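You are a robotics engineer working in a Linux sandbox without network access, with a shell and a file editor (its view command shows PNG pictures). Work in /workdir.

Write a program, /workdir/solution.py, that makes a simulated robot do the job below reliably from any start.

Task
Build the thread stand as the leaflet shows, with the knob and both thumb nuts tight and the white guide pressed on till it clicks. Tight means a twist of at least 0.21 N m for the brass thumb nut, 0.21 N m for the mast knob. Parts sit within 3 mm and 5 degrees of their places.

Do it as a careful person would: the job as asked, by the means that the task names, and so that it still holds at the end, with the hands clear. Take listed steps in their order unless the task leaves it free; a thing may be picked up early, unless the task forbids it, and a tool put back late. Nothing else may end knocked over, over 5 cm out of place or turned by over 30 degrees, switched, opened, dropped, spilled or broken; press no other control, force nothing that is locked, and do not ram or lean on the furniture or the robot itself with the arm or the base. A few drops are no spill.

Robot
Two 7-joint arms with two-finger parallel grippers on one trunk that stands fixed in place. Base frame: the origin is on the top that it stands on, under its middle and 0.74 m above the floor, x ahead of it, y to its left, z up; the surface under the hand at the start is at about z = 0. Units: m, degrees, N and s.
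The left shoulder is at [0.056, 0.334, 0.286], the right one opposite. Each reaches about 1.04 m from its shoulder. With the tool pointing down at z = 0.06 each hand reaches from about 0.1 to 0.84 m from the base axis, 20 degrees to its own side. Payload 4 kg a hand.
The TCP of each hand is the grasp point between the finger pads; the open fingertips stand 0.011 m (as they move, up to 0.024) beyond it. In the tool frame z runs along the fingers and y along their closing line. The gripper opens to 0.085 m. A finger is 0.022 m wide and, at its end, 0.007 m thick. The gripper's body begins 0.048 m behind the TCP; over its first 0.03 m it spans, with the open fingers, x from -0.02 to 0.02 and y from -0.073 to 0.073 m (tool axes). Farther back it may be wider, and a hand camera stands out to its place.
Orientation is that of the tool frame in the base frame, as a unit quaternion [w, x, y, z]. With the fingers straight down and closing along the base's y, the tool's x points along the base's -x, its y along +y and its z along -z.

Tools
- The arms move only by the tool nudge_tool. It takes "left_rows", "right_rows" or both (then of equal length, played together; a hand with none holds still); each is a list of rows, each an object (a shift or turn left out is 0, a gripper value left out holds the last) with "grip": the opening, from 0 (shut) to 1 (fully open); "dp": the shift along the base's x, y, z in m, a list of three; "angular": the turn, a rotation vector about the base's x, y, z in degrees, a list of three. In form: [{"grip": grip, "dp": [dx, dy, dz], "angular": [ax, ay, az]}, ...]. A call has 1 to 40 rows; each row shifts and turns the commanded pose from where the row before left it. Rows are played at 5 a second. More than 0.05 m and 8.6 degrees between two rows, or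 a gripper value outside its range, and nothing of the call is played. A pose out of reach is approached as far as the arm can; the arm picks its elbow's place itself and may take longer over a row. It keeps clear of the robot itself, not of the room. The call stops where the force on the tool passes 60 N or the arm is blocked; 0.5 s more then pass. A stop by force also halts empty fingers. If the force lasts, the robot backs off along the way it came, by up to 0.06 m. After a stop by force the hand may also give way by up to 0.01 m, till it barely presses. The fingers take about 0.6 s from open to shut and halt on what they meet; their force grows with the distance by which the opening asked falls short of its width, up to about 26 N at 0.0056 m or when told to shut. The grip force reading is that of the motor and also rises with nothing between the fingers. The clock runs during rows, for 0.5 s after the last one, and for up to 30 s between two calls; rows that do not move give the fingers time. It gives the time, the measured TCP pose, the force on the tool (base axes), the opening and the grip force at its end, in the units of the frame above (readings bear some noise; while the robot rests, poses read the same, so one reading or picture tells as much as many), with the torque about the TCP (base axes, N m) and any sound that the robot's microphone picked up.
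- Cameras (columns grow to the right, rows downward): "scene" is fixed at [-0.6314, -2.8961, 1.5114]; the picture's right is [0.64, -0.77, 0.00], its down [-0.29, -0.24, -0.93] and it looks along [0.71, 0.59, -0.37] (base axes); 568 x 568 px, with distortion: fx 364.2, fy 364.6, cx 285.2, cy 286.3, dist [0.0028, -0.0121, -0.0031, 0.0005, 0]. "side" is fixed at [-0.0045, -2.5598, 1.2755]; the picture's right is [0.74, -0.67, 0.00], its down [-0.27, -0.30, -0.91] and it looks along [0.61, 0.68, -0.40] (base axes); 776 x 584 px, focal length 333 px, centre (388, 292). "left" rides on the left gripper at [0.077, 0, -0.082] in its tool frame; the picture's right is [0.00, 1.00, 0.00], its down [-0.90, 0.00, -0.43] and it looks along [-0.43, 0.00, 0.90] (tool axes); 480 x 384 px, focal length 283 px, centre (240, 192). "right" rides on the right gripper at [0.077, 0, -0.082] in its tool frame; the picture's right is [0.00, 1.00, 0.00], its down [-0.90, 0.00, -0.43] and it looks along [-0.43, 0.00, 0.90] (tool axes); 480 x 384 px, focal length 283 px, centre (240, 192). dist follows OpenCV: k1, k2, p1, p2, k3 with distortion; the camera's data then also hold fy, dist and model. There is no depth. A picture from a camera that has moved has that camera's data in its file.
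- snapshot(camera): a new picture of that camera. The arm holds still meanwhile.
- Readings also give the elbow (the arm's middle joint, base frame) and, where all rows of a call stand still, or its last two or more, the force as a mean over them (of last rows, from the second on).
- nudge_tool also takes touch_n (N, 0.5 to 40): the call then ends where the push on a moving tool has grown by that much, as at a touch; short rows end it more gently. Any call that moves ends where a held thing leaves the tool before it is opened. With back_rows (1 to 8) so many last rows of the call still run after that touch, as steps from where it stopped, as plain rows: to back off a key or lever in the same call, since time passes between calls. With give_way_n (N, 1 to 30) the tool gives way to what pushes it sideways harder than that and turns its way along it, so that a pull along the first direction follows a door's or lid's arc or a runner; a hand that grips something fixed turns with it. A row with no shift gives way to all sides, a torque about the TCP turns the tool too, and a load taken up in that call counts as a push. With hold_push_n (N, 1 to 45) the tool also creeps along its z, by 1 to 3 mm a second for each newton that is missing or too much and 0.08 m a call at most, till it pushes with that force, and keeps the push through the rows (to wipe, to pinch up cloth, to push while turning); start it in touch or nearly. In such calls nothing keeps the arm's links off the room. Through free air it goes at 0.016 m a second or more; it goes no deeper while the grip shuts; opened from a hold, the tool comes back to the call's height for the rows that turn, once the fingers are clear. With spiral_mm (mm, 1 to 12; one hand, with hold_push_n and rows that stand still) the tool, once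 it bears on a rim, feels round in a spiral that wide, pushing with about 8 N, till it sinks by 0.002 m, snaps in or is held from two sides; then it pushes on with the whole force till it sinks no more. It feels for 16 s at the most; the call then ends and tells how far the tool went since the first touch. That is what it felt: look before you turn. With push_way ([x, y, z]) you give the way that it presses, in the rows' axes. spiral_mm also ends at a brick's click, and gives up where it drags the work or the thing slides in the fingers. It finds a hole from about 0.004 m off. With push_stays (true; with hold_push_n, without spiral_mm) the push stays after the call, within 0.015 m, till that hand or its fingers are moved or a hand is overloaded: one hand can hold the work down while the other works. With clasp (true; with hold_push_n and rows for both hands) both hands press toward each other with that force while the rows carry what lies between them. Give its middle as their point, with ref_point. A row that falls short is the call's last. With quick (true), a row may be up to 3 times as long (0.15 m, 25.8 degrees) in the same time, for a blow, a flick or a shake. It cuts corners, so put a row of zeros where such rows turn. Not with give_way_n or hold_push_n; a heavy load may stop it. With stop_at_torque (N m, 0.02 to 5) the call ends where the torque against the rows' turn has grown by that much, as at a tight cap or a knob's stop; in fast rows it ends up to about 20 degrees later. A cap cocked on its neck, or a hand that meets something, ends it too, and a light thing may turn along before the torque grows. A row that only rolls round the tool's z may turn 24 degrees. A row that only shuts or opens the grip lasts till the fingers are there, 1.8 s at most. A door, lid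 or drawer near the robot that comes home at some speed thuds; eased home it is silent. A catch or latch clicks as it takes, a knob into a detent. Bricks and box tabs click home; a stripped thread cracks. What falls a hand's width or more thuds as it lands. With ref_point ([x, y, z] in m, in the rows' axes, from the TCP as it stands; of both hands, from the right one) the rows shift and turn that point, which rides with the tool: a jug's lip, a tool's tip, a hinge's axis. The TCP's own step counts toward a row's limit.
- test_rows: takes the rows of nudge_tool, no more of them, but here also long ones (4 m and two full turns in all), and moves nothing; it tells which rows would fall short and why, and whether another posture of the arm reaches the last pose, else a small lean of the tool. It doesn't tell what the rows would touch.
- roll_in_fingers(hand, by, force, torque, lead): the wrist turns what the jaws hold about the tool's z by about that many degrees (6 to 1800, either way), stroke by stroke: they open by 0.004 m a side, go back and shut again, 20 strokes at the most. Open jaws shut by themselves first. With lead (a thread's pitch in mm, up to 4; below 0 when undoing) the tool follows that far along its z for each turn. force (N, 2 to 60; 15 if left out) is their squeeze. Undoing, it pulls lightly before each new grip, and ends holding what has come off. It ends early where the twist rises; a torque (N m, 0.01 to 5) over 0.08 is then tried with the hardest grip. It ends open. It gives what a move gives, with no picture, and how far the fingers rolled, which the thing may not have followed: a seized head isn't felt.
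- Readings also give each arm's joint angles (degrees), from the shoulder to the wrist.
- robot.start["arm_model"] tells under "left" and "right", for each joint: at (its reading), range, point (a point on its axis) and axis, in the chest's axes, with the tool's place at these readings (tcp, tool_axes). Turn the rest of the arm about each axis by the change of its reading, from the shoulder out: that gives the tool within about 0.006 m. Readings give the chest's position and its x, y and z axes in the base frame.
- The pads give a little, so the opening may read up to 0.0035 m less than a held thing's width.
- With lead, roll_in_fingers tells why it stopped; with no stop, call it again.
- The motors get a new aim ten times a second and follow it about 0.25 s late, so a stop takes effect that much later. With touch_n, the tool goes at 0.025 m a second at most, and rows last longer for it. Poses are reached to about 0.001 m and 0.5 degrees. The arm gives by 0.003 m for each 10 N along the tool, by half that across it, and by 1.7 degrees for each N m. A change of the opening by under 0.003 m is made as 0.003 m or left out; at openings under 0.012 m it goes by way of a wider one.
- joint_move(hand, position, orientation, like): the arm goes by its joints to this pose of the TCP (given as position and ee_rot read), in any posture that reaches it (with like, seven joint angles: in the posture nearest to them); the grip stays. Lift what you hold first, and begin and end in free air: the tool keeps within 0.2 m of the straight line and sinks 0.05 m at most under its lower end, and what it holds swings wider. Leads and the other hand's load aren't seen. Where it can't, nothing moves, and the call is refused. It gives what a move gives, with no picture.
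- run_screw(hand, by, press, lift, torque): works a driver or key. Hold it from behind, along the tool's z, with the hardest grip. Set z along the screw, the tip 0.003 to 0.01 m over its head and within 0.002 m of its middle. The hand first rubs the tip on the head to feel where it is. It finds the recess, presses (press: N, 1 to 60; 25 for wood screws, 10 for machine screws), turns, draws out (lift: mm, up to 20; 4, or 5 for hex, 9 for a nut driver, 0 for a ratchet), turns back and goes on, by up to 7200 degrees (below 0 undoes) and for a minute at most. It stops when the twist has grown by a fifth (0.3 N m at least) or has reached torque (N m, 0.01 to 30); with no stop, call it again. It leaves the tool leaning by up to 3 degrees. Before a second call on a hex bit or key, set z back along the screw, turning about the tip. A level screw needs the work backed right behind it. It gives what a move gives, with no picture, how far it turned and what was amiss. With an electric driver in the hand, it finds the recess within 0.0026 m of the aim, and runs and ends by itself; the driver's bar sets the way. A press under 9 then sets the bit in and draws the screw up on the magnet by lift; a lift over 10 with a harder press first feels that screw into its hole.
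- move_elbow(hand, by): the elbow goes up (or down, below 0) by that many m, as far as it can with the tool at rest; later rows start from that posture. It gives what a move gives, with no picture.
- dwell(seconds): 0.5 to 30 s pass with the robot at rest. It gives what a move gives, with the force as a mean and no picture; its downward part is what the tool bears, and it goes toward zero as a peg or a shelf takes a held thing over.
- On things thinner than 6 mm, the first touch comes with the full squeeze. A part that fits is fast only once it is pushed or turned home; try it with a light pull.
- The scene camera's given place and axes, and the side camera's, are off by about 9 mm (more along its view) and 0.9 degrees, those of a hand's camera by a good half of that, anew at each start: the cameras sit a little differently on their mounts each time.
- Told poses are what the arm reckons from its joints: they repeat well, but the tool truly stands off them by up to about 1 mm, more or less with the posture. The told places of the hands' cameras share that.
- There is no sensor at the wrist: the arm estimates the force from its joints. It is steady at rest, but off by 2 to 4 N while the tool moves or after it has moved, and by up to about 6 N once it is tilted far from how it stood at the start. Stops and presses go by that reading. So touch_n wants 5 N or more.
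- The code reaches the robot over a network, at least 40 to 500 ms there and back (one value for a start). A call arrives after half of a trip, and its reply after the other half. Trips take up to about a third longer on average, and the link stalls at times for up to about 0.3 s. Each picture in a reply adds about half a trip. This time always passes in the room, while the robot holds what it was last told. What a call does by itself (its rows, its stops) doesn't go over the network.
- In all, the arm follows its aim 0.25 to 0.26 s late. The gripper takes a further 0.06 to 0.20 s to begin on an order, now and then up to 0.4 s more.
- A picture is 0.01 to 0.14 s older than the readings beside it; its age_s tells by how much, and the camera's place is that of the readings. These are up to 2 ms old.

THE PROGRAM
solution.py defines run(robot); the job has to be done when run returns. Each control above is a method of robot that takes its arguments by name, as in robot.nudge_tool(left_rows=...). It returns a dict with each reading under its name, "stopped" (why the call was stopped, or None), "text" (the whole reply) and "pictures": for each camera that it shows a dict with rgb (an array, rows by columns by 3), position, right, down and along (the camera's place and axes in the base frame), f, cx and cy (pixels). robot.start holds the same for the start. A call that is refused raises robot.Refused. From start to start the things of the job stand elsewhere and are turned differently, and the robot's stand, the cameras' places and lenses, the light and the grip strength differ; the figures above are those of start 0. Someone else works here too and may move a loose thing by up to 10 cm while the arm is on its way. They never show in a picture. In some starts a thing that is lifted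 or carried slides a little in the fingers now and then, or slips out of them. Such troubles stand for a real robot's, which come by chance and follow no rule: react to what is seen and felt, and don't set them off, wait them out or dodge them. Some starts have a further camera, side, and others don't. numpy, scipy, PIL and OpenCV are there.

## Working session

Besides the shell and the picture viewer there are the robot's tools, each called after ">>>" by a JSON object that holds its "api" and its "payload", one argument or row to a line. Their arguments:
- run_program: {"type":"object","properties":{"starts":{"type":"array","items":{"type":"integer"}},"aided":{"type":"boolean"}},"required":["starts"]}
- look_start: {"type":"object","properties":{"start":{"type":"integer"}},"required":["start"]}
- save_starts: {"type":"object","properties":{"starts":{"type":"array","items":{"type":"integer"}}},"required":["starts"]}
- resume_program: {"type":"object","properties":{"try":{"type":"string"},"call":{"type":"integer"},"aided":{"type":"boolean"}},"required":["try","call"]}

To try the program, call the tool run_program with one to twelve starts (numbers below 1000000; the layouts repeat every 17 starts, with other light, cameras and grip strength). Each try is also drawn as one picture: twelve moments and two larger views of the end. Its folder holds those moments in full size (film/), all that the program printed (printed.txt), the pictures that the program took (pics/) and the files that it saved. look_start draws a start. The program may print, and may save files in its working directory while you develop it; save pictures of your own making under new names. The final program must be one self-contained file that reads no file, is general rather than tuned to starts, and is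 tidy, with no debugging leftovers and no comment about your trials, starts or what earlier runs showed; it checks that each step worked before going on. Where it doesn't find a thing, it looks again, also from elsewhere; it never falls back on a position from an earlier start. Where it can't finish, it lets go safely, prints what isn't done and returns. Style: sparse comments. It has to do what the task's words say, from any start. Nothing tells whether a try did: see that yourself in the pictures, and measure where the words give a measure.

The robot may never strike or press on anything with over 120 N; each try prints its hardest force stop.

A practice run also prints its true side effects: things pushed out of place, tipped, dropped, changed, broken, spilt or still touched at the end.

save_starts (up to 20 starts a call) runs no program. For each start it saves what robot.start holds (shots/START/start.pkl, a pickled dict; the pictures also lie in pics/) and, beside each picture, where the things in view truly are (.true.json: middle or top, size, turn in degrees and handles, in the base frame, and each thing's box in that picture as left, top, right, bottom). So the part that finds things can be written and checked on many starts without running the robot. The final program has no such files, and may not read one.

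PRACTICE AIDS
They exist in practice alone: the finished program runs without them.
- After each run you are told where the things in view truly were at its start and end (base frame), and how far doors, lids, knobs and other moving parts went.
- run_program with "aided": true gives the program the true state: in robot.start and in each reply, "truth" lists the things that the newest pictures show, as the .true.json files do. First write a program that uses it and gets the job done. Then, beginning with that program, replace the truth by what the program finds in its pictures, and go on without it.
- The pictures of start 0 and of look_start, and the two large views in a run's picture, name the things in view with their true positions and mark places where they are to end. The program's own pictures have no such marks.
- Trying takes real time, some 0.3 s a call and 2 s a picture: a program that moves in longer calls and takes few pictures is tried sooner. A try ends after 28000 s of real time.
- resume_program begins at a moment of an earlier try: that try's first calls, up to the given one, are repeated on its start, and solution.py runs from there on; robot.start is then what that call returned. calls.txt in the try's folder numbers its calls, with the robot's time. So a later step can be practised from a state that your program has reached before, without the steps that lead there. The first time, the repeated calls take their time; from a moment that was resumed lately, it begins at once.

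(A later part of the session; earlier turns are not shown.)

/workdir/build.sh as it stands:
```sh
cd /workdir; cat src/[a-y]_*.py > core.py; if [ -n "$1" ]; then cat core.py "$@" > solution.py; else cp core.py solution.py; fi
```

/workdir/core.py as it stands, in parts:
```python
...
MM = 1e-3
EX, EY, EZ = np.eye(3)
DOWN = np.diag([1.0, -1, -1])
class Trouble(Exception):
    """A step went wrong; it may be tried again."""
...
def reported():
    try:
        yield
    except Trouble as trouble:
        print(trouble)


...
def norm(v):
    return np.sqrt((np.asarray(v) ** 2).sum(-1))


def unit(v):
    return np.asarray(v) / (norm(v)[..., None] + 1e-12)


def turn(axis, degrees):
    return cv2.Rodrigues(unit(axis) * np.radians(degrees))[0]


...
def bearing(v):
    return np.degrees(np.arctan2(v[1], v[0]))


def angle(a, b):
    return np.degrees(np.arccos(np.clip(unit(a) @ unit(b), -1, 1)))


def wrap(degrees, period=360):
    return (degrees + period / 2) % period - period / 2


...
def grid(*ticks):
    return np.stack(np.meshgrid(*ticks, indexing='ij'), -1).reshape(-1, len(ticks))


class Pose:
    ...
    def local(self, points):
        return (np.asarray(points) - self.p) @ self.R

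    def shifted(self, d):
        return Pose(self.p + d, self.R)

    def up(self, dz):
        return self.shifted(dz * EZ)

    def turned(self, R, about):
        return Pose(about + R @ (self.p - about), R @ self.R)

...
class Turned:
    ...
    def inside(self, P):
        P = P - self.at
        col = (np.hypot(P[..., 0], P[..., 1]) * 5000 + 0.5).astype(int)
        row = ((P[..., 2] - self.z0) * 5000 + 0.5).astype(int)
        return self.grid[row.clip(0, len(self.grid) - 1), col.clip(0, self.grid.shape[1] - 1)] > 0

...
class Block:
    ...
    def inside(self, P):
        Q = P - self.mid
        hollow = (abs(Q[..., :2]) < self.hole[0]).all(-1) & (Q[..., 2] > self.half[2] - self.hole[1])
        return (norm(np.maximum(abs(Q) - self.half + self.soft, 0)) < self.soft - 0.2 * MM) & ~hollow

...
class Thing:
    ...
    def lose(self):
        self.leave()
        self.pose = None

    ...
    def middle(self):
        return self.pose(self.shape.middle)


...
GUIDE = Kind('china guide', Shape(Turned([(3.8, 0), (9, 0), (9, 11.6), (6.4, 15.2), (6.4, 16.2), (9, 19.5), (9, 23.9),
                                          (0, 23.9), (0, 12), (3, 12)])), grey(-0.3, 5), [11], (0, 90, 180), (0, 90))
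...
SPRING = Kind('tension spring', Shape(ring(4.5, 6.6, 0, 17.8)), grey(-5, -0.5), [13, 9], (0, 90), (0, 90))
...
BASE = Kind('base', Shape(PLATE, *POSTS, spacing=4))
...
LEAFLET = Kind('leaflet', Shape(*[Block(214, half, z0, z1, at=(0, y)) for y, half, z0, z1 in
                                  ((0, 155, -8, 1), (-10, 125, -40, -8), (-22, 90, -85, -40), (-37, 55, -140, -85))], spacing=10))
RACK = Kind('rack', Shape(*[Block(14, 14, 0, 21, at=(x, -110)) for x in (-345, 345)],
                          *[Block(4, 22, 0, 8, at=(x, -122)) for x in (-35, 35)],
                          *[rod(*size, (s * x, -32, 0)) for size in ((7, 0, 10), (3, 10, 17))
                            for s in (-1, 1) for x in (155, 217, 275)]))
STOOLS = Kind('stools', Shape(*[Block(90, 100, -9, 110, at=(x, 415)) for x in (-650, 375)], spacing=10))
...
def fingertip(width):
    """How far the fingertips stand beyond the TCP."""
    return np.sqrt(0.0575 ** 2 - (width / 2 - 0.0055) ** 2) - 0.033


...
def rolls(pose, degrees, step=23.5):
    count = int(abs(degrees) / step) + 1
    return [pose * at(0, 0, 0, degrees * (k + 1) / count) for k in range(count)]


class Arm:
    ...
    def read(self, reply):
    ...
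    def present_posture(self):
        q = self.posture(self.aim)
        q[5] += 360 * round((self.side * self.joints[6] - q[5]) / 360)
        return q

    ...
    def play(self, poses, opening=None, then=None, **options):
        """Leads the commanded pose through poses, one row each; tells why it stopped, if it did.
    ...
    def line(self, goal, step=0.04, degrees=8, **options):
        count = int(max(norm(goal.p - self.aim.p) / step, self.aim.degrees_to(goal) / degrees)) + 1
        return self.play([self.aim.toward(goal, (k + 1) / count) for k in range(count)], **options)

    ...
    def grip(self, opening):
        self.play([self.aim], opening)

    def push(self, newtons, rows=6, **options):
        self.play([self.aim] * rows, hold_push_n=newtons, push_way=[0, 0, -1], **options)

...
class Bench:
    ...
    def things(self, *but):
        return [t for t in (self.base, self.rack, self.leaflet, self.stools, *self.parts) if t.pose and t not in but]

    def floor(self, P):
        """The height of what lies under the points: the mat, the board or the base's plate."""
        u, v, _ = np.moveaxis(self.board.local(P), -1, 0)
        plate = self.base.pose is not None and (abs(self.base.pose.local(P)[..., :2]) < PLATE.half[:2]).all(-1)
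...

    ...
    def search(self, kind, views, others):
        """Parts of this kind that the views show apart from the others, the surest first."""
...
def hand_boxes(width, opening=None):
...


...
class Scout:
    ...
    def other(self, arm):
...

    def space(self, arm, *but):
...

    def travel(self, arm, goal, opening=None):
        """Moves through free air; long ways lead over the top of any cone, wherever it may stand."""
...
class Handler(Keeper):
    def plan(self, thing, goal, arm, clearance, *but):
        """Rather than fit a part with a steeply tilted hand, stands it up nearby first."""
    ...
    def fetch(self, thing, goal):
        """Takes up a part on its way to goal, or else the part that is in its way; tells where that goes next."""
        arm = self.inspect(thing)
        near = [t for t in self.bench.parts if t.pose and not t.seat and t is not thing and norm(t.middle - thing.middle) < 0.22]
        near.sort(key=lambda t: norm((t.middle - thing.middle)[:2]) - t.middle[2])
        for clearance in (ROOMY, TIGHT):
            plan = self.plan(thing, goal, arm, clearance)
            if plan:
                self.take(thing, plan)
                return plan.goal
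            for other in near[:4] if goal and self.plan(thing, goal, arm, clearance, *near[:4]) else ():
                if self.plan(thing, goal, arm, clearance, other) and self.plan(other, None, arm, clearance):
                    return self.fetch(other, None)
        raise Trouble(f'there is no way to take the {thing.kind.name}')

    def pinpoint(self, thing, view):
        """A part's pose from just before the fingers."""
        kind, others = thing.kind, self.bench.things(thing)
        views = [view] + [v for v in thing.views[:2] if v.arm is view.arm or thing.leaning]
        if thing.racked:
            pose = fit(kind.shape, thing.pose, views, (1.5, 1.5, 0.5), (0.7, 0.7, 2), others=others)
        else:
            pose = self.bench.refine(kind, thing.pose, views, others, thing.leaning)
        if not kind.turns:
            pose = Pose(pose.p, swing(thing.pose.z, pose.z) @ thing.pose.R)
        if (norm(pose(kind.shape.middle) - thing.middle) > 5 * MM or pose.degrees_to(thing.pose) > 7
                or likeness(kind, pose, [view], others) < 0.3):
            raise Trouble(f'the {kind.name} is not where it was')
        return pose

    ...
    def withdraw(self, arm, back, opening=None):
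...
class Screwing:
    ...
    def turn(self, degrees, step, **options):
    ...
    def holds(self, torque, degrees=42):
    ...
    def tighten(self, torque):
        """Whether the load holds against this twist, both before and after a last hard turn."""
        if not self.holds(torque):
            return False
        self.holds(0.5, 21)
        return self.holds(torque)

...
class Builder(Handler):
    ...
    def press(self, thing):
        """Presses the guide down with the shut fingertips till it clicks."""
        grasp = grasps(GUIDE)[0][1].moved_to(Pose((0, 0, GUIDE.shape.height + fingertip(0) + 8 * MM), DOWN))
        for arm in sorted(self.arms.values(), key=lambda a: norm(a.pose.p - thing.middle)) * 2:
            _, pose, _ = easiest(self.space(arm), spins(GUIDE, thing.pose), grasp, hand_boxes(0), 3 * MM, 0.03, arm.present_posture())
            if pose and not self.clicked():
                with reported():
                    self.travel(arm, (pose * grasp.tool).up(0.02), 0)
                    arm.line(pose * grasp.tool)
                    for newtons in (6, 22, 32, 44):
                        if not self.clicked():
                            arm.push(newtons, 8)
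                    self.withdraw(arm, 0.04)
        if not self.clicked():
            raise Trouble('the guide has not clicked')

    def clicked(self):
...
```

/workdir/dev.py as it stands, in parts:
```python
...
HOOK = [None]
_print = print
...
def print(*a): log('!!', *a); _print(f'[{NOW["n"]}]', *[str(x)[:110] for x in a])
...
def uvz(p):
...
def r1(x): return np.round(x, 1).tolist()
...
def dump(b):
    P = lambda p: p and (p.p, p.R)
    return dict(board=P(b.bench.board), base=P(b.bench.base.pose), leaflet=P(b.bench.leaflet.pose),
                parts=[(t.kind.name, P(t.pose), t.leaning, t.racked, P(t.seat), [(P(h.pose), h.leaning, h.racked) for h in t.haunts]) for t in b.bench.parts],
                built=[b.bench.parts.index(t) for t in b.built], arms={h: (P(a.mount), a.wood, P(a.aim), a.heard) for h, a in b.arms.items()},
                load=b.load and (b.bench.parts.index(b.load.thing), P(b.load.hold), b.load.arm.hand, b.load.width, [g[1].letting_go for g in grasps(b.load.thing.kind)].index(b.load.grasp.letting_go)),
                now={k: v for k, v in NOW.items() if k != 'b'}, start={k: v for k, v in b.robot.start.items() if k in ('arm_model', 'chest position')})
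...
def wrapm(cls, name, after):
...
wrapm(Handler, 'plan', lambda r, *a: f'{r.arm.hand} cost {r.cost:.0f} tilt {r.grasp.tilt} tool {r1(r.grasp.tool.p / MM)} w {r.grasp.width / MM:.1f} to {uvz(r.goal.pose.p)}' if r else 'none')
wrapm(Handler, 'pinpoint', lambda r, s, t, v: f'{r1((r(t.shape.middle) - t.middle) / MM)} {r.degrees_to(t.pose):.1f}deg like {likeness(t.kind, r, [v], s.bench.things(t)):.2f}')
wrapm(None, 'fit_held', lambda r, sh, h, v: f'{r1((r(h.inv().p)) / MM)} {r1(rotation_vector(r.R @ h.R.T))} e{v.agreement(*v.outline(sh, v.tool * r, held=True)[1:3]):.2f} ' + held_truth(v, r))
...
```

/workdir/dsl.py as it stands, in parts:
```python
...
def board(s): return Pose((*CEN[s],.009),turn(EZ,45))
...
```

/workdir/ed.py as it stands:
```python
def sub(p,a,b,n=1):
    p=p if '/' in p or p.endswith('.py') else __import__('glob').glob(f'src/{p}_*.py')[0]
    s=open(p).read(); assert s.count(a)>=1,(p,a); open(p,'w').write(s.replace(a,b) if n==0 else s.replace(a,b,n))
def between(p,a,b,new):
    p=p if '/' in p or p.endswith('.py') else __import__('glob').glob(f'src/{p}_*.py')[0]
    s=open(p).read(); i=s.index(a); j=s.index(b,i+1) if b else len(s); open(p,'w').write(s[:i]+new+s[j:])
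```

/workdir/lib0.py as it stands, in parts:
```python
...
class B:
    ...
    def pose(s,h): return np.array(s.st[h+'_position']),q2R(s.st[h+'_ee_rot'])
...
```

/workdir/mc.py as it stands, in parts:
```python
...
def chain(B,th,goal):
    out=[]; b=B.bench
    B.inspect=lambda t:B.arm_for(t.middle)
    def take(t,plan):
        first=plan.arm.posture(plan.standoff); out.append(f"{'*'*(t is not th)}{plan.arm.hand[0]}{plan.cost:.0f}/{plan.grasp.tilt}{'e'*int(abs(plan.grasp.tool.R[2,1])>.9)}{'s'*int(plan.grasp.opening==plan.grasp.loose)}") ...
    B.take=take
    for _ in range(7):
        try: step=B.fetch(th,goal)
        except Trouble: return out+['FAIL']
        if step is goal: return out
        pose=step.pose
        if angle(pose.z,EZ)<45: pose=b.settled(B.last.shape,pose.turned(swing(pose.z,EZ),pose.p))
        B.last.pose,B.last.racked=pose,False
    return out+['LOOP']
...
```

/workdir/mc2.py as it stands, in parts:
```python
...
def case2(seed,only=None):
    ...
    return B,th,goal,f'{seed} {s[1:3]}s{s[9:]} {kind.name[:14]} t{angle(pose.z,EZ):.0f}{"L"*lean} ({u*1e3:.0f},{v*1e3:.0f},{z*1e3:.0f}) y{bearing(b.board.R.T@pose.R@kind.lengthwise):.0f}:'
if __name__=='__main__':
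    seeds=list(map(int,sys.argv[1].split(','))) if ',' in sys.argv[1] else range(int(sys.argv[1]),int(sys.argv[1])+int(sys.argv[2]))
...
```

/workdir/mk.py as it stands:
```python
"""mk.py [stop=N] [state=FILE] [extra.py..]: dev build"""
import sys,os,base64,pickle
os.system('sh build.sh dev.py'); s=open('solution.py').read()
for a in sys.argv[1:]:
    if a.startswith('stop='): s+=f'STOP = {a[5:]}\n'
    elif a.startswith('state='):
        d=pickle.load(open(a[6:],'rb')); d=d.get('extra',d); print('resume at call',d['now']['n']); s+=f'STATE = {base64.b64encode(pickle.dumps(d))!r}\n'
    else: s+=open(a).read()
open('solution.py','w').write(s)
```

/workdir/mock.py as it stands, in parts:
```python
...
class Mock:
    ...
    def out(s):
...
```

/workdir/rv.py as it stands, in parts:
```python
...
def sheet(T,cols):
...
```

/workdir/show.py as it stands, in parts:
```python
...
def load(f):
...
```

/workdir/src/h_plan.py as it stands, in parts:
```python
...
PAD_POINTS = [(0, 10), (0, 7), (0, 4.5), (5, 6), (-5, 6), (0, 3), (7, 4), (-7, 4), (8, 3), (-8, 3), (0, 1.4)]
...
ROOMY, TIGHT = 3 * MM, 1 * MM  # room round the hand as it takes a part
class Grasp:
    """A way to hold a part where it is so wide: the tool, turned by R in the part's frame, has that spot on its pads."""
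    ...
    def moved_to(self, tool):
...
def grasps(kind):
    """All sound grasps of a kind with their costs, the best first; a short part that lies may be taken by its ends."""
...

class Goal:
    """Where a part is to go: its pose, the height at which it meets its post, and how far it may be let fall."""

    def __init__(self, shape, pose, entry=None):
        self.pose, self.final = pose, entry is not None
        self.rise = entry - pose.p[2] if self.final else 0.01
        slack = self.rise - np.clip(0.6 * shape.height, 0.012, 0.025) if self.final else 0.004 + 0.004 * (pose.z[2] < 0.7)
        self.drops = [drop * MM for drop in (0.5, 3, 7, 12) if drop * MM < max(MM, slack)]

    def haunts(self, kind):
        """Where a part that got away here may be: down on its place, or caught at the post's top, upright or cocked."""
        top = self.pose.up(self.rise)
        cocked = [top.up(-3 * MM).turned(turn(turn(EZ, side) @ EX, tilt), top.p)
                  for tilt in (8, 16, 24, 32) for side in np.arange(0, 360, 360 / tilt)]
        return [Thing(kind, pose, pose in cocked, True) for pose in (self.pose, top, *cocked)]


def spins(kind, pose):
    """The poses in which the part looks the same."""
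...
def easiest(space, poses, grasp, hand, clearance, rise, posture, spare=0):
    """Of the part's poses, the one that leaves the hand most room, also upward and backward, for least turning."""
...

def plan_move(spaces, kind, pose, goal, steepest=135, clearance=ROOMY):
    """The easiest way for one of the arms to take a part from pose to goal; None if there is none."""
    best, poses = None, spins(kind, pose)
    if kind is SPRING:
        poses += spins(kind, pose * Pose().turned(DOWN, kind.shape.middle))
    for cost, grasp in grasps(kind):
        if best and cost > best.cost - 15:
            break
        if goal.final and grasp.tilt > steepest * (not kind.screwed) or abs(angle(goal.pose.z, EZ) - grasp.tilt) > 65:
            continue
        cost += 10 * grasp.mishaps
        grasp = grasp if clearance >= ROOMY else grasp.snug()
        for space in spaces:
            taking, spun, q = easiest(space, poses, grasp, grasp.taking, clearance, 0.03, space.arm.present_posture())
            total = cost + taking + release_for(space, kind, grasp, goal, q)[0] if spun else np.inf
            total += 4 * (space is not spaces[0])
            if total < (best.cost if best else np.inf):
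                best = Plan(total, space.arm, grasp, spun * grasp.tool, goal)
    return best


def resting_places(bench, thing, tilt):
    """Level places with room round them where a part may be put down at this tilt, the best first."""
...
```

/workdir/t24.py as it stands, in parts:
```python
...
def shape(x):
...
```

```bash
cd /workdir && export OMP_NUM_THREADS=1; cat > mv2.py <<'EOF'
"""mv2.py cols seeds..: top views of MC cases"""
from mc2 import *
def top(b,th,name,S=260,half=.13):
    im=np.zeros((S,S,3),np.uint8); c=b.board.local(th.middle)[:2]
    g=(grid(np.arange(S),np.arange(S))[:,::-1]/S*2-1)*half*[1,-1]+c
    im[:]=(40+b.floor(b.board(np.c_[g,0*g[:,0]]))*2500).reshape(S,S,1)
    for t in b.things(th)+[th]:
        Q=b.board.local(t.pose(t.shape.skin)); Q=Q[np.argsort(Q[:,2])]
        if t.kind is BASE: Q=Q[Q[:,2]>.014]
        for q in Q:
            x,y=((q[:2]-c)*[1,-1]/half+1)*S/2; h=int(min(255,90+q[2]*1500))
            if 0<=x<S and 0<=y<S: cv2.circle(im,(int(x),int(y)),2,(0,0,255) if t is th else (h,h,0) if t.kind in(LEAFLET,STOOLS,RACK,BASE) or t.seat else (0,h,0),-1)
    cv2.putText(im,name[:30],(2,12),0,.42,(0,255,255),1); im[-1]=im[:,-1]=255; return im
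if __name__=='__main__':
    T=[]
    for s in sys.argv[2:]:
        B,th,goal,name=case2(int(s)); T.append(top(B.bench,th,s+name[name.index(' ',5):]))
    sheet(T,int(sys.argv[1]))
EOF
sleep 330; wc -l m1.txt m2.txt; grep -h "FAIL\|LOOP\|Error" m1.txt m2.txt | awk '($1>90&&$1<150)||$1>261'; python3 mv2.py 5 $(grep -h "FAIL\|LOOP" m1.txt m2.txt | cut -d' ' -f1)
```

```text
  150 m1.txt
  150 m2.txt
  300 total
101 18s13 guide arm t0 (-12,-180,-4) y2: FAIL 8s
118 18s15 guide arm t0 (-48,-175,-4) y4: FAIL 8s
265 21s48 tension spring t90 (-115,-57,7) y-114: FAIL 80s
281 18s16 brass thumb nu t180 (380,-89,7) y37: FAIL 15s
287 20s25 silver mast t90 (391,-118,9) y-148: FAIL 3s
```

View /workdir/v.png

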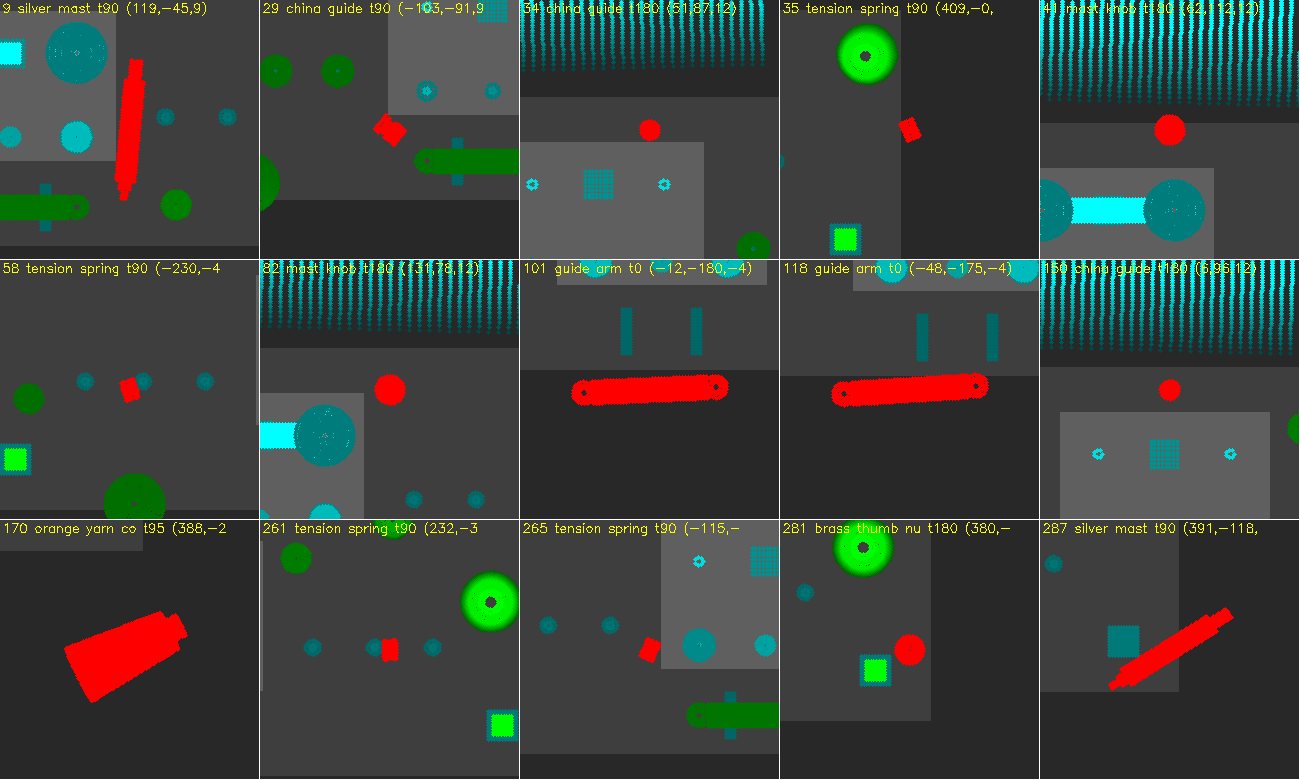

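```bash
cd /workdir && export OMP_NUM_THREADS=1; cat > e8.py <<'EOF'
from ed import *
sub('h','''class Goal:''','''def pinches(kind, pose):
    """Grasps of a part as it lies, from all sides; the fingers may turn it as they close."""
    shape, options = kind.shape, []
    reach = int(np.ptp(shape.skin @ kind.lengthwise) / 0.05)
    for k, yaw, slope in grid(range(-reach, reach + 1), range(0, 360, 15), (0, -20, 20, -40, 40)):
        R = pose.R.T @ turn(EZ, yaw + bearing(pose.R @ kind.lengthwise)) @ DOWN @ turn(EY, slope)
        spot, skew = shape.middle + 0.022 * k * kind.lengthwise, abs(wrap(angle(R[:, 1], kind.lengthwise), 90))
        options += [(skew + 8 * abs(k) + 3 * n, Grasp(kind, spot, Grasp(kind, spot, kind.width, R, *point).width, R, *point))
                    for n, point in enumerate(PAD_POINTS[:8]) if abs(R[:, 1] @ kind.lengthwise) * shape.radius < 0.035]
    return sorted((option for option in options if option[1].sound), key=lambda option: option[0])


class Goal:''')
between('h','def plan_move','        if best and cost > best.cost - 15','''def plan_move(spaces, kind, pose, goal, steepest=135, clearance=ROOMY, choice=None):
    """The easiest way for one of the arms to take a part from pose to goal; None if there is none."""
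    best, poses = None, [pose] if choice else spins(kind, pose)
    if kind is SPRING and not choice:
        poses += spins(kind, pose * Pose().turned(DOWN, kind.shape.middle))
    for cost, grasp in choice or grasps(kind):
''')
s=open('src/h_plan.py').read()
s+='''

def plan_rescue(spaces, thing):
    """A move of a hemmed-in part into the open, as it lies."""
    choice = pinches(thing.kind, thing.pose)
    tilt = min(thing.kind.rests, key=lambda rest: abs(rest - angle(thing.pose.z, EZ)))
    plans = (plan_move(spaces, thing.kind, thing.pose, rest, 180, TIGHT, choice)
             for rest in resting_places(spaces[0].bench, thing, tilt)[:4] if norm(rest.pose.p - thing.pose.p) > 0.03)
    return next(filter(None, plans), None)
'''
open('src/h_plan.py','w').write(s)
between('k',"        raise Trouble(f'there is no way to take the {thing.kind.name}')","    def pinpoint",'''        plan = plan_rescue([self.space(a, thing) for a in (arm, self.other(arm))], thing)
        if plan:
            self.take(thing, plan)
            return plan.goal
        self.drag(thing, arm)
        raise Trouble(f'the {thing.kind.name} lay where it could not be taken')

    def poise(self, arm, top):
        """Brings the shut fingertips just over a point."""
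        grasp = grasps(GUIDE)[0][1].moved_to(Pose((0, 0, fingertip(0) + 8 * MM), DOWN))
        _, pose, _ = easiest(self.space(arm), spins(GUIDE, Pose(top)), grasp, hand_boxes(0), ROOMY, 0.03, arm.present_posture())
        if not pose:
            raise Trouble(f'no room for the {arm.hand} fingertips')
        self.travel(arm, (pose * grasp.tool).up(0.02), 0)
        arm.line(pose * grasp.tool)

    def drag(self, thing, arm):
        """Draws a part away from what hems it in, with the fingertips pressed lightly on its top."""
        bench, skin = self.bench, thing.pose(thing.shape.skin)
        ways = np.array([turn(EZ, yaw) @ EX for yaw in range(0, 360, 30)])
        around = skin + 0.015 * ways[:, None] + 2 * MM * EZ
        blocked = sum((t.shape.inside(t.pose.local(around)) for t in bench.things(thing)), bench.floor(around) > around[..., 2])
        away = -unit(blocked.mean(1) @ ways + 0.01 * thing.middle * [1, 1, 0])
        self.poise(arm, [*thing.middle[:2], skin[:, 2].max()])
        arm.push(7, 8)
        arm.line(arm.aim.shifted(0.025 * away), 3 * MM, hold_push_n=7)
        self.withdraw(arm, 0.04)
        thing.pose = thing.pose.shifted(0.025 * away)
        thing.lose()

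''')
between('l','        grasp = grasps(GUIDE)[0][1].moved_to(Pose((0, 0, GUIDE.shape.height','                    for newtons in','''        for arm in sorted(self.arms.values(), key=lambda a: norm(a.pose.p - thing.middle)) * 2:
            if not self.clicked():
                with reported():
                    self.poise(arm, thing.pose.up(thing.shape.height).p)
''')
sub('mc.py',"    B.take=take\n","    B.take=take\n    def drag(t,a): out.append('DRAG')\n    B.drag=drag\n")
EOF
python3 e8.py; sh build.sh; (timeout 570 python3 mc2.py 9,29,34,35,41,58,82,150 > o1.txt 2>&1 &  timeout 570 python3 mc2.py 170,261,101,118,265,281,287 > o2.txt 2>&1; wait); cat o1.txt o2.txt
```

```text
9 18s15 silver mast t90 (119,-45,9) y-95: l57/90s l86/60 9s
29 20s25 china guide t90 (-103,-91,9) y142: r34/90es r117/60 l25/0 29s
34 18s1 china guide t180 (51,87,12) y-81: l32/180s r113/120 r114/60 r24/0 29s
35 18s2 tension spring t90 (409,-0,-2) y-68: DRAG FAIL 50s
41 21s41 mast knob t180 (62,112,12) y0: r20/180s r129/120s r71/30 r15/0 64s
58 18s16 tension spring t90 (-230,-40,7) y107: r43/90es r112/45 r26/0 95s
82 21s41 mast knob t180 (131,78,12) y-17: l27/180s r129/120s r71/30 r15/0 68s
150 18s16 china guide t180 (6,96,12) y-96: r22/180s r118/120 r115/60 r27/0 32s
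170 21s48 orange yarn co t95 (388,-259,15) y26: DRAG FAIL 24s
261 18s16 tension spring t90 (232,-34,7) y-86: l48/90es r112/45 r28/0 70s
101 18s13 guide arm t0 (-12,-180,-4) y2: l95/20s l48/0 13s
118 18s15 guide arm t0 (-48,-175,-4) y4: DRAG FAIL 14s
265 21s48 tension spring t90 (-115,-57,7) y-114: r68/90es r112/45 r26/0 91s
281 18s16 brass thumb nu t180 (380,-89,7) y37: DRAG FAIL 20s
287 20s25 silver mast t90 (391,-118,9) y-148: l98/56s l86/60 7s
```

```bash
cd /workdir && export OMP_NUM_THREADS=1
python3 - <<'EOF'
from ed import *
sub('dev.py',"[g[1].letting_go for g in grasps(b.load.thing.kind)].index(b.load.grasp.letting_go))","next((i for i, g in enumerate(grasps(b.load.thing.kind)) if g[1].letting_go is b.load.grasp.letting_go), 0))")
sub('dev.py',"wrapm(Handler, 'pinpoint'","wrapm(None, 'plan_rescue', lambda r, *a: f'{r.arm.hand} cost {r.cost:.0f} tilt {r.grasp.tilt} tool {r1(r.grasp.tool.p / MM)} w {r.grasp.width / MM:.1f} to {uvz(r.goal.pose.p)}' if r else 'none')\nwrapm(Handler, 'pinpoint'")
EOF
python3 mk.py state=runs/021_start37/v091.pkl; sed -n 350,356p runs/021_start37/calls.txt | cut -c1-100
```

```text
resume at call 353
350 839.2 s nudge_tool
351 839.4 s snapshot
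352 843.0 s nudge_tool
353 843.1 s snapshot
354 852.2 s nudge_tool
355 852.4 s snapshot
356 861.1 s nudge_tool
```

>>> {"api": "resume_program", "payload": {
  "try": "021_start37",
  "call": 353,
  "aided": true
}}

```text
start 37: the program ran to its end; ended at 1039 s after 71 calls; force stops 0; side effects: none; picture: runs/022_start37/film.png
truly, at the start (base frame, m): cone holder middle [0.131, -0.158, 0.027], turned -18.0 degrees; cork pad middle [0.426, -0.179, 0.014], turned -89.0 degrees; tension disc middle [0.387, -0.04, 0.021], turned 45.0 degrees; tension disc middle [0.343, -0.084, 0.021], turned 45.0 degrees; purple yarn cone middle [0.25, -0.005, 0.065], turned 73.0 degrees; cork pad middle [0.709, 0.168, 0.014], turned 45.0 degrees; tension disc middle [0.606, 0.179, 0.021], turned 45.0 degrees; cone holder middle [0.706, 0.381, 0.036], turned -84.0 degrees; tension disc middle [0.65, 0.223, 0.021], turned 45.0 degrees; tension spring middle [0.691, 0.264, 0.028], turned 45.0 degrees; green mast middle [0.308, -0.23, 0.075], turned 45.0 degrees; orange yarn cone middle [0.845, 0.152, 0.056], turned -70.0 degrees; silver mast middle [0.795, 0.258, 0.079], turned 45.0 degrees; guide arm middle [0.56, 0.006, 0.022], turned 45.0 degrees; china guide middle [0.496, -0.076, 0.018], turned -64.0 degrees; mast knob middle [0.677, 0.047, 0.012], turned 66.0 degrees
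truly, at the end (base frame, m): cone holder middle [0.405, 0.067, 0.06], turned 52.0 degrees; cork pad middle [0.405, 0.068, 0.028], turned -79.0 degrees; tension disc middle [0.465, 0.008, 0.04], turned 66.0 degrees; purple yarn cone middle [0.405, 0.068, 0.089], turned 82.0 degrees; cork pad middle [0.499, 0.161, 0.028], turned 25.0 degrees; cone holder middle [0.498, 0.161, 0.06], turned -74.0 degrees; tension disc middle [0.558, 0.102, 0.04], turned 23.0 degrees; green mast middle [0.451, 0.114, 0.092], turned 43.0 degrees; orange yarn cone middle [0.498, 0.161, 0.089], turned -101.0 degrees; silver mast middle [0.451, 0.114, 0.206], turned 45.0 degrees; guide arm middle [0.451, 0.114, 0.262], turned 45.0 degrees; china guide middle [0.511, 0.055, 0.045], turned 130.0 degrees; mast knob middle [0.451, 0.114, 0.279], turned 33.0 degrees; brass thumb nut middle [0.464, 0.008, 0.067], turned 159.0 degrees; brass thumb nut middle [0.558, 0.102, 0.067], turned 54.0 degrees; thread stand leaflet middle [0.295, 0.263, 0.133], turned 44.0 degrees
[360] the guide arm lay where it could not be taken
[422] The thread stand is built.
```

```bash
cd /workdir && export OMP_NUM_THREADS=1; sed -n 4,26p runs/022_start37/log.txt | cut -c1-150 | grep -v "plan: none"; for r in runs/021_start*; do echo -n "${r:14}: "; grep "tighten\|skew" $r/log.txt | sed 's/ tighten: //;s/ range.*//;s/turned //;s/ skew: /k/;s/True /T/;s/False /f/' | tr -d '\n' | sed 's/T/ T/g;s/f/ f/g;s/k/ k/g'; echo; done; grep -h -o "'heard': '[^']*'" runs/021_start*/log.txt | sort | uniq -c
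```

```text
 check: True guide arm [5.1, -177.9, -3.7] t0 s0.71 
 plan_rescue: none (7s)
   #356 t861.9 l3 [5.6, -177.3, 54.0] F[0.7, -1.4, -0.6] w0.0 J3,7 -24,85 e0.48  
   #357 t862.9 l1 [5.3, -177.7, 33.8] F[-1.1, -0.8, 0.2] w0.0 J3,7 -24,84 e0.47  
   #358 t865.2 l8 [5.5, -178.3, 25.3] F[-2.0, 0.5, 7.1] w0.0 J3,7 -24,84 e0.47 {'hold_push_n': 7} 
   #359 t867.6 l9 [5.9, -203.4, 25.4] F[-2.2, 1.0, 7.1] w0.0 J3,7 -24,86 e0.45 {'hold_push_n': 7} 
   #360 t868.9 l3 [4.8, -202.7, 59.9] F[-1.1, -0.8, 0.1] w0.0 J3,7 -24,86 e0.46  
!! the guide arm lay where it could not be taken
   #361 t872.1 l12 [5.2, -150.3, 222.7] F[-0.4, 0.7, 0.5] w85.3 J3,7 -11,10 e0.62  
   view 93 #362 look_at
 seek: guide arm [5.5, -202.1, -4.0] t0 s0.71 
   #363 t874.7 l3 [1.8, -188.2, 146.4] F[0.0, -0.7, 0.2] w85.3 J3,7 -5,-5 e0.52  
   view 94 #364 look_at
 check: True guide arm [5.3, -202.0, -3.7] t0 s0.72 
 plan: left cost 43 tilt 0 tool [0.0, 0.0, 25.7] w 22.0 to [-0.0, 32.0, 248.0] 
   #365 t878.2 l11 [5.6, -201.9, 62.0] F[-0.4, -0.1, 0.6] w35.5 J3,7 10,-78 e0.47  
   view 95 #366 take
 pinpoint: [-0.1, -0.2, 0.3] 0.1deg like 0.69 
   #367 t881.5 l12 [5.8, -202.4, 17.3] F[-0.7, -0.3, 0.0] w35.5 J3,7 10,-77 e0.45 {'touch_n': 9} 
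35:  f2257 f2684 T3009 f1029 T2637 f1960 T2218 k-6.3  k-0.4 
36:  T2183 f1144 T2184 T2217 k-5.8  k-0.2 
37:  f1296 T2238 T2214
38:  T2188 T2191 T2223 k-5.5  k-0.1 
39:  f1954 T2194 T2205 T2187 k-6.4  k-0.1 
41:  T2539 f1117 f2016 f2230 f2298 T2352 f1735 f2055 T2226 k-6.7  k-0.2 
43:  T2226 T2213
47:  T2212 T2232 f518 f1650 f2224 T2260 k-5.8  k-0.4 
48:  f2173 T2217 f980 T2174 f1825 T2220 k-6.2  k-0.2 
49:  f1546 T2190 T2176 f620 T2227 k-4.5  k0.0 
50:  f1374 f1981 T2214 T2197 T2235 k-5.1  k-0.4 
     11 'heard': 'snap'
      7 'heard': 'thud'
```

```bash
cd /workdir && export OMP_NUM_THREADS=1; cat > t44.py <<'EOF'
import glob,pickle,re,sys
import numpy as np
for run in sorted(glob.glob('runs/021_start*')):
    F=[]
    for f in sorted(glob.glob(run+'/v[0-9]*.pkl')):
        d=pickle.load(open(f,'rb')); e=d['extra']
        if d['tag']=='hover' and 'nut' in e['parts'][e['load'][0]][0]:
            l=e['now']['last']; F.append((d['hand'][0],l[d['hand']+'_finger_force'],round(e['load'][1][0][2]*1e3,1),round(e['load'][1][0][0]*1e3,1)))
    print(run[14:],[tuple(map(lambda x:x if isinstance(x,str) else float(x),f)) for f in F])
for run,step in (('35',7),('35',8),('41',7),('41',8),('38',7)):
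    on=False; out=''
    for l in open(f'runs/021_start{run}/log.txt'):
        if l.startswith('STEP'): on=l.split()[1]==str(step)
        if on and 'stop_at_torque' in l:
            z=eval(re.search(r'\[.*?\]',l)[0])[2]; rows=re.search(r' [lr](\d+) ',l)[1]; tq=re.search(r"torque': ([\d.]+)",l)[1]; st=re.search(r'row (\d+)',l); w=re.search(r' w([\d.]+)',l)[1]
            out+=f" z{z}/{tq[1:]}:{st[1] if st else '-'}/{rows}"
    print(run,step,out)
EOF
python3 t44.py
```

```text
35 [('r', 20.0, 29.3, 3.1), ('r', 19.4, 29.9, -0.8), ('l', 19.9, 29.7, 0.5)]
36 [('r', 39.8, 29.9, 0.1), ('l', 39.8, 29.1, -2.3), ('r', 39.9, 29.9, 0.4)]
37 [('l', 33.0, 29.3, -0.0), ('l', 32.9, 29.4, 0.1)]
38 [('r', 41.1, 30.1, 1.0), ('l', 40.7, 29.3, -2.8), ('r', 40.5, 30.0, -0.8)]
39 [('r', 41.0, 28.4, 2.8), ('r', 41.0, 29.7, -0.1), ('l', 40.9, 30.1, 0.7)]
41 [('l', 24.7, 29.8, 0.0), ('l', 24.5, 30.1, -0.5)]
43 [('r', 26.3, 29.6, 0.6), ('l', 26.0, 31.6, 15.1), ('l', 26.0, 29.5, 0.2)]
47 [('r', 25.3, 30.2, -0.3), ('l', 24.9, 29.0, 3.3), ('r', 25.1, 29.6, 0.1)]
48 [('l', 33.5, 29.7, 0.7), ('l', 32.6, 30.3, 0.0)]
49 [('l', 35.6, 29.3, -3.5), ('l', 36.5, 29.7, 0.5), ('l', 35.5, 28.3, -7.3), ('l', 35.4, 29.5, -0.4)]
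50 [('r', 39.5, 29.5, 0.3), ('l', 39.6, 29.1, 12.3), ('r', 40.3, 30.1, 1.2), ('r', 39.8, 33.3, 1.8), ('r', 39.9, 33.2, -2.4)]
35 7  z85.3/.45:-/19 z82.5/.28:-/12 z82.5/.28:-/12 z81.9/.28:-/12 z81.3/.28:-/12 z80.4/.28:-/12 z79.8/.28:-/12 z79.8/.28:-/12 z81.1/.28:6/12 z81.5/.28:-/15 z82.6/.28:-/12 z81.7/.28:7/12 z81.7/.28:-/15 z82.0/.28:-/12 z81.4/.28:2/12 z82.0/.28:12/15 z81.8/.5:-/8 z81.7/.28:4/15
35 8  z85.3/.45:-/19 z80.9/.28:-/12 z80.2/.28:-/12 z79.5/.28:8/12 z81.5/.28:6/15 z81.4/.5:-/8 z81.2/.28:-/15 z80.8/.28:-/12 z81.7/.28:-/12 z80.1/.28:-/12 z80.2/.28:-/12 z82.4/.28:-/12 z82.1/.28:-/12 z80.6/.28:2/12 z81.8/.28:4/15 z81.6/.5:-/8 z81.5/.28:6/15
41 7  z85.7/.45:-/18 z84.1/.28:-/12 z83.5/.28:-/12 z83.0/.28:-/12 z82.5/.28:-/12 z81.6/.28:-/12 z80.5/.28:-/12 z80.9/.28:-/12 z82.0/.28:-/12 z81.6/.28:8/12 z81.6/.28:2/15 z81.4/.5:-/8 z81.3/.28:4/15
41 8  z84.9/.45:-/19 z84.0/.28:-/12 z82.8/.28:-/12 z82.7/.28:-/12 z82.3/.28:3/12 z82.0/.28:-/15 z80.8/.28:-/12 z80.8/.28:-/12 z81.0/.28:-/12 z81.9/.28:5/12 z82.0/.28:-/15 z81.5/.28:9/12 z81.7/.28:-/15 z81.2/.28:2/12 z81.0/.28:-/15 z80.1/.28:2/12 z82.2/.28:2/15 z82.0/.5:-/8 z81.9/.28:4/15
38 7  z87.3/.45:-/19 z84.5/.28:-/12 z83.4/.28:-/12 z83.7/.28:-/12 z83.2/.28:-/12 z81.2/.28:-/12 z81.0/.28:-/12 z79.4/.28:-/12 z79.8/.28:5/12 z80.9/.28:2/15 z80.8/.5:3/8 z80.8/.28:2/15
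```

```bash
cd /workdir && export OMP_NUM_THREADS=1; awk '/^STEP/{s=$2} /view .* let_go/{if(s==7)print}' runs/021_start35/log.txt; cat > exp9.py <<'EOF'


def experiment(b):
    arm = b.arms['right']
    arm.line(arm.aim.up(-0.045), 0.01)
    rng = np.random.default_rng(0); R = {}
    for k in range(6):
        for thr in (0.06, 0.1, 0.15, 0.2, 0.25, 0.3, 0.35, 0.4, 0.45):
            for shut in ((0,) if thr < 0.17 else (0, 1) if thr < 0.27 else (1,)):
                if arm.roll > 70:
                    arm.play([arm.aim, *rolls(arm.aim, -110 - arm.roll)], 0.036)
                arm.grip(0.036)
                if shut: arm.grip(0)
                t0 = arm.reply['right_wrist_torque'][2]; r0 = arm.roll
                st = arm.play(rolls(arm.aim, 42, 3), stop_at_torque=thr)
                R.setdefault((shut, thr), []).append(round(arm.roll - r0) if st else '-')
                if not st: R.setdefault((shut, 9), []).append(round(arm.reply['right_wrist_torque'][2] - t0, 2))
    for k in sorted(R): _print(k, *R[k])
HOOK[0] = experiment
EOF
n=$(awk '/^STEP/{s=$2} /view .* let_go/{if(s==7)n=$2} END{printf "%03d",n}' runs/021_start35/log.txt); python3 mk.py state=runs/021_start35/v$n.pkl exp9.py
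```

```text
   view 61 #191 let_go
   view 65 #241 let_go
resume at call 241
```

>>> {"api": "resume_program", "payload": {
  "try": "021_start35",
  "call": 241,
  "aided": true
}}

```text
start 35: the program ran to its end; ended at 1069 s after 178 calls; force stops 0; side effects: stand nut0 is still touched; picture: runs/023_start35/film.png
truly, at the start (base frame, m): cone holder middle [0.273, -0.265, 0.027], turned -106.0 degrees; tension disc middle [0.422, -0.005, 0.021], turned 45.0 degrees; tension disc middle [0.378, -0.049, 0.021], turned 45.0 degrees; purple yarn cone middle [0.323, -0.004, 0.065], turned -130.0 degrees; tension spring middle [0.337, -0.09, 0.028], turned 45.0 degrees; cork pad middle [0.893, 0.211, 0.005], turned -53.0 degrees; tension disc middle [0.641, 0.214, 0.021], turned 45.0 degrees; cone holder middle [0.568, 0.452, 0.015], turned -114.0 degrees; tension disc middle [0.685, 0.258, 0.021], turned 45.0 degrees; tension spring middle [0.726, 0.299, 0.028], turned 45.0 degrees; green mast middle [0.343, -0.194, 0.075], turned 45.0 degrees; orange yarn cone middle [0.761, 0.482, 0.056], turned -106.0 degrees; silver mast middle [0.831, 0.293, 0.079], turned 45.0 degrees; guide arm middle [0.595, 0.041, 0.022], turned 45.0 degrees; china guide middle [0.491, 0.259, 0.018], turned 97.0 degrees; brass thumb nut middle [0.557, 0.512, 0.007], turned 75.0 degrees
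truly, at the end (base frame, m): cone holder middle [0.273, -0.265, 0.027], turned -106.0 degrees; tension disc middle [0.5, 0.045, 0.035], turned 34.0 degrees; tension disc middle [0.499, 0.045, 0.04], turned 14.0 degrees; purple yarn cone middle [0.323, -0.003, 0.065], turned -130.0 degrees; tension spring middle [0.499, 0.045, 0.051], turned 58.0 degrees; cork pad middle [0.893, 0.211, 0.005], turned -53.0 degrees; tension disc middle [0.592, 0.138, 0.035], turned 35.0 degrees; cone holder middle [0.568, 0.452, 0.015], turned -114.0 degrees; tension disc middle [0.592, 0.138, 0.04], turned 49.0 degrees; tension spring middle [0.594, 0.137, 0.051], turned 37.0 degrees; green mast middle [0.343, -0.194, 0.075], turned 45.0 degrees; orange yarn cone middle [0.761, 0.483, 0.056], turned -106.0 degrees; silver mast middle [0.831, 0.294, 0.079], turned 45.0 degrees; guide arm middle [0.595, 0.041, 0.022], turned 45.0 degrees; china guide middle [0.546, 0.091, 0.045], turned -130.0 degrees; brass thumb nut middle [0.499, 0.045, 0.067], turned -124.0 degrees
(0, 0.06) - 1 2 - - -
(0, 0.1) 12 18 19 14 - 37
(0, 0.15) - - - - - -
(0, 0.2) - - - - - -
(0, 0.25) - - - - - -
(0, 9) -0.12 -0.09 0.03 -0.09 -0.12 -0.15 0.05 -0.01 -0.04 0.12 -0.22 -0.16 -0.27 -0.01 -0.03 0.04 -0.09 0.05 -0.04 -0.1 -0.01 -0.05 0.09
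(1, 0.2) 13 3 1 5 12 3
(1, 0.25) 18 21 16 18 18 11
(1, 0.3) 2 31 8 1 19 -
(1, 0.35) 2 29 26 - - 21
(1, 0.4) - - - 17 22 2
(1, 0.45) 16 - 15 5 - -
(1, 9) 0.2 0.15 -0.1 -0.04 -0.04 0.13 0.13 0.1 -0.05
```

```bash
cd /workdir && export OMP_NUM_THREADS=1
cat > e9.py <<'EOF'
from ed import *
sub('l','''        """Whether the load holds against this twist, both before and after a last hard turn."""
        if not self.holds(torque):
            return False
        self.holds(0.5, 21)
        return self.holds(torque)''','''        """Whether the load holds against this twist, both before and after some last hard turns."""
        if not self.holds(torque):
            return False
        for _ in range(3):
            if self.holds(0.5, 30):
                break
        return all(self.holds(torque) for _ in range(1 if self.turned > 2200 else 2))''')
EOF
python3 e9.py; python3 mk.py drop.py
```

```text
(no output)
```

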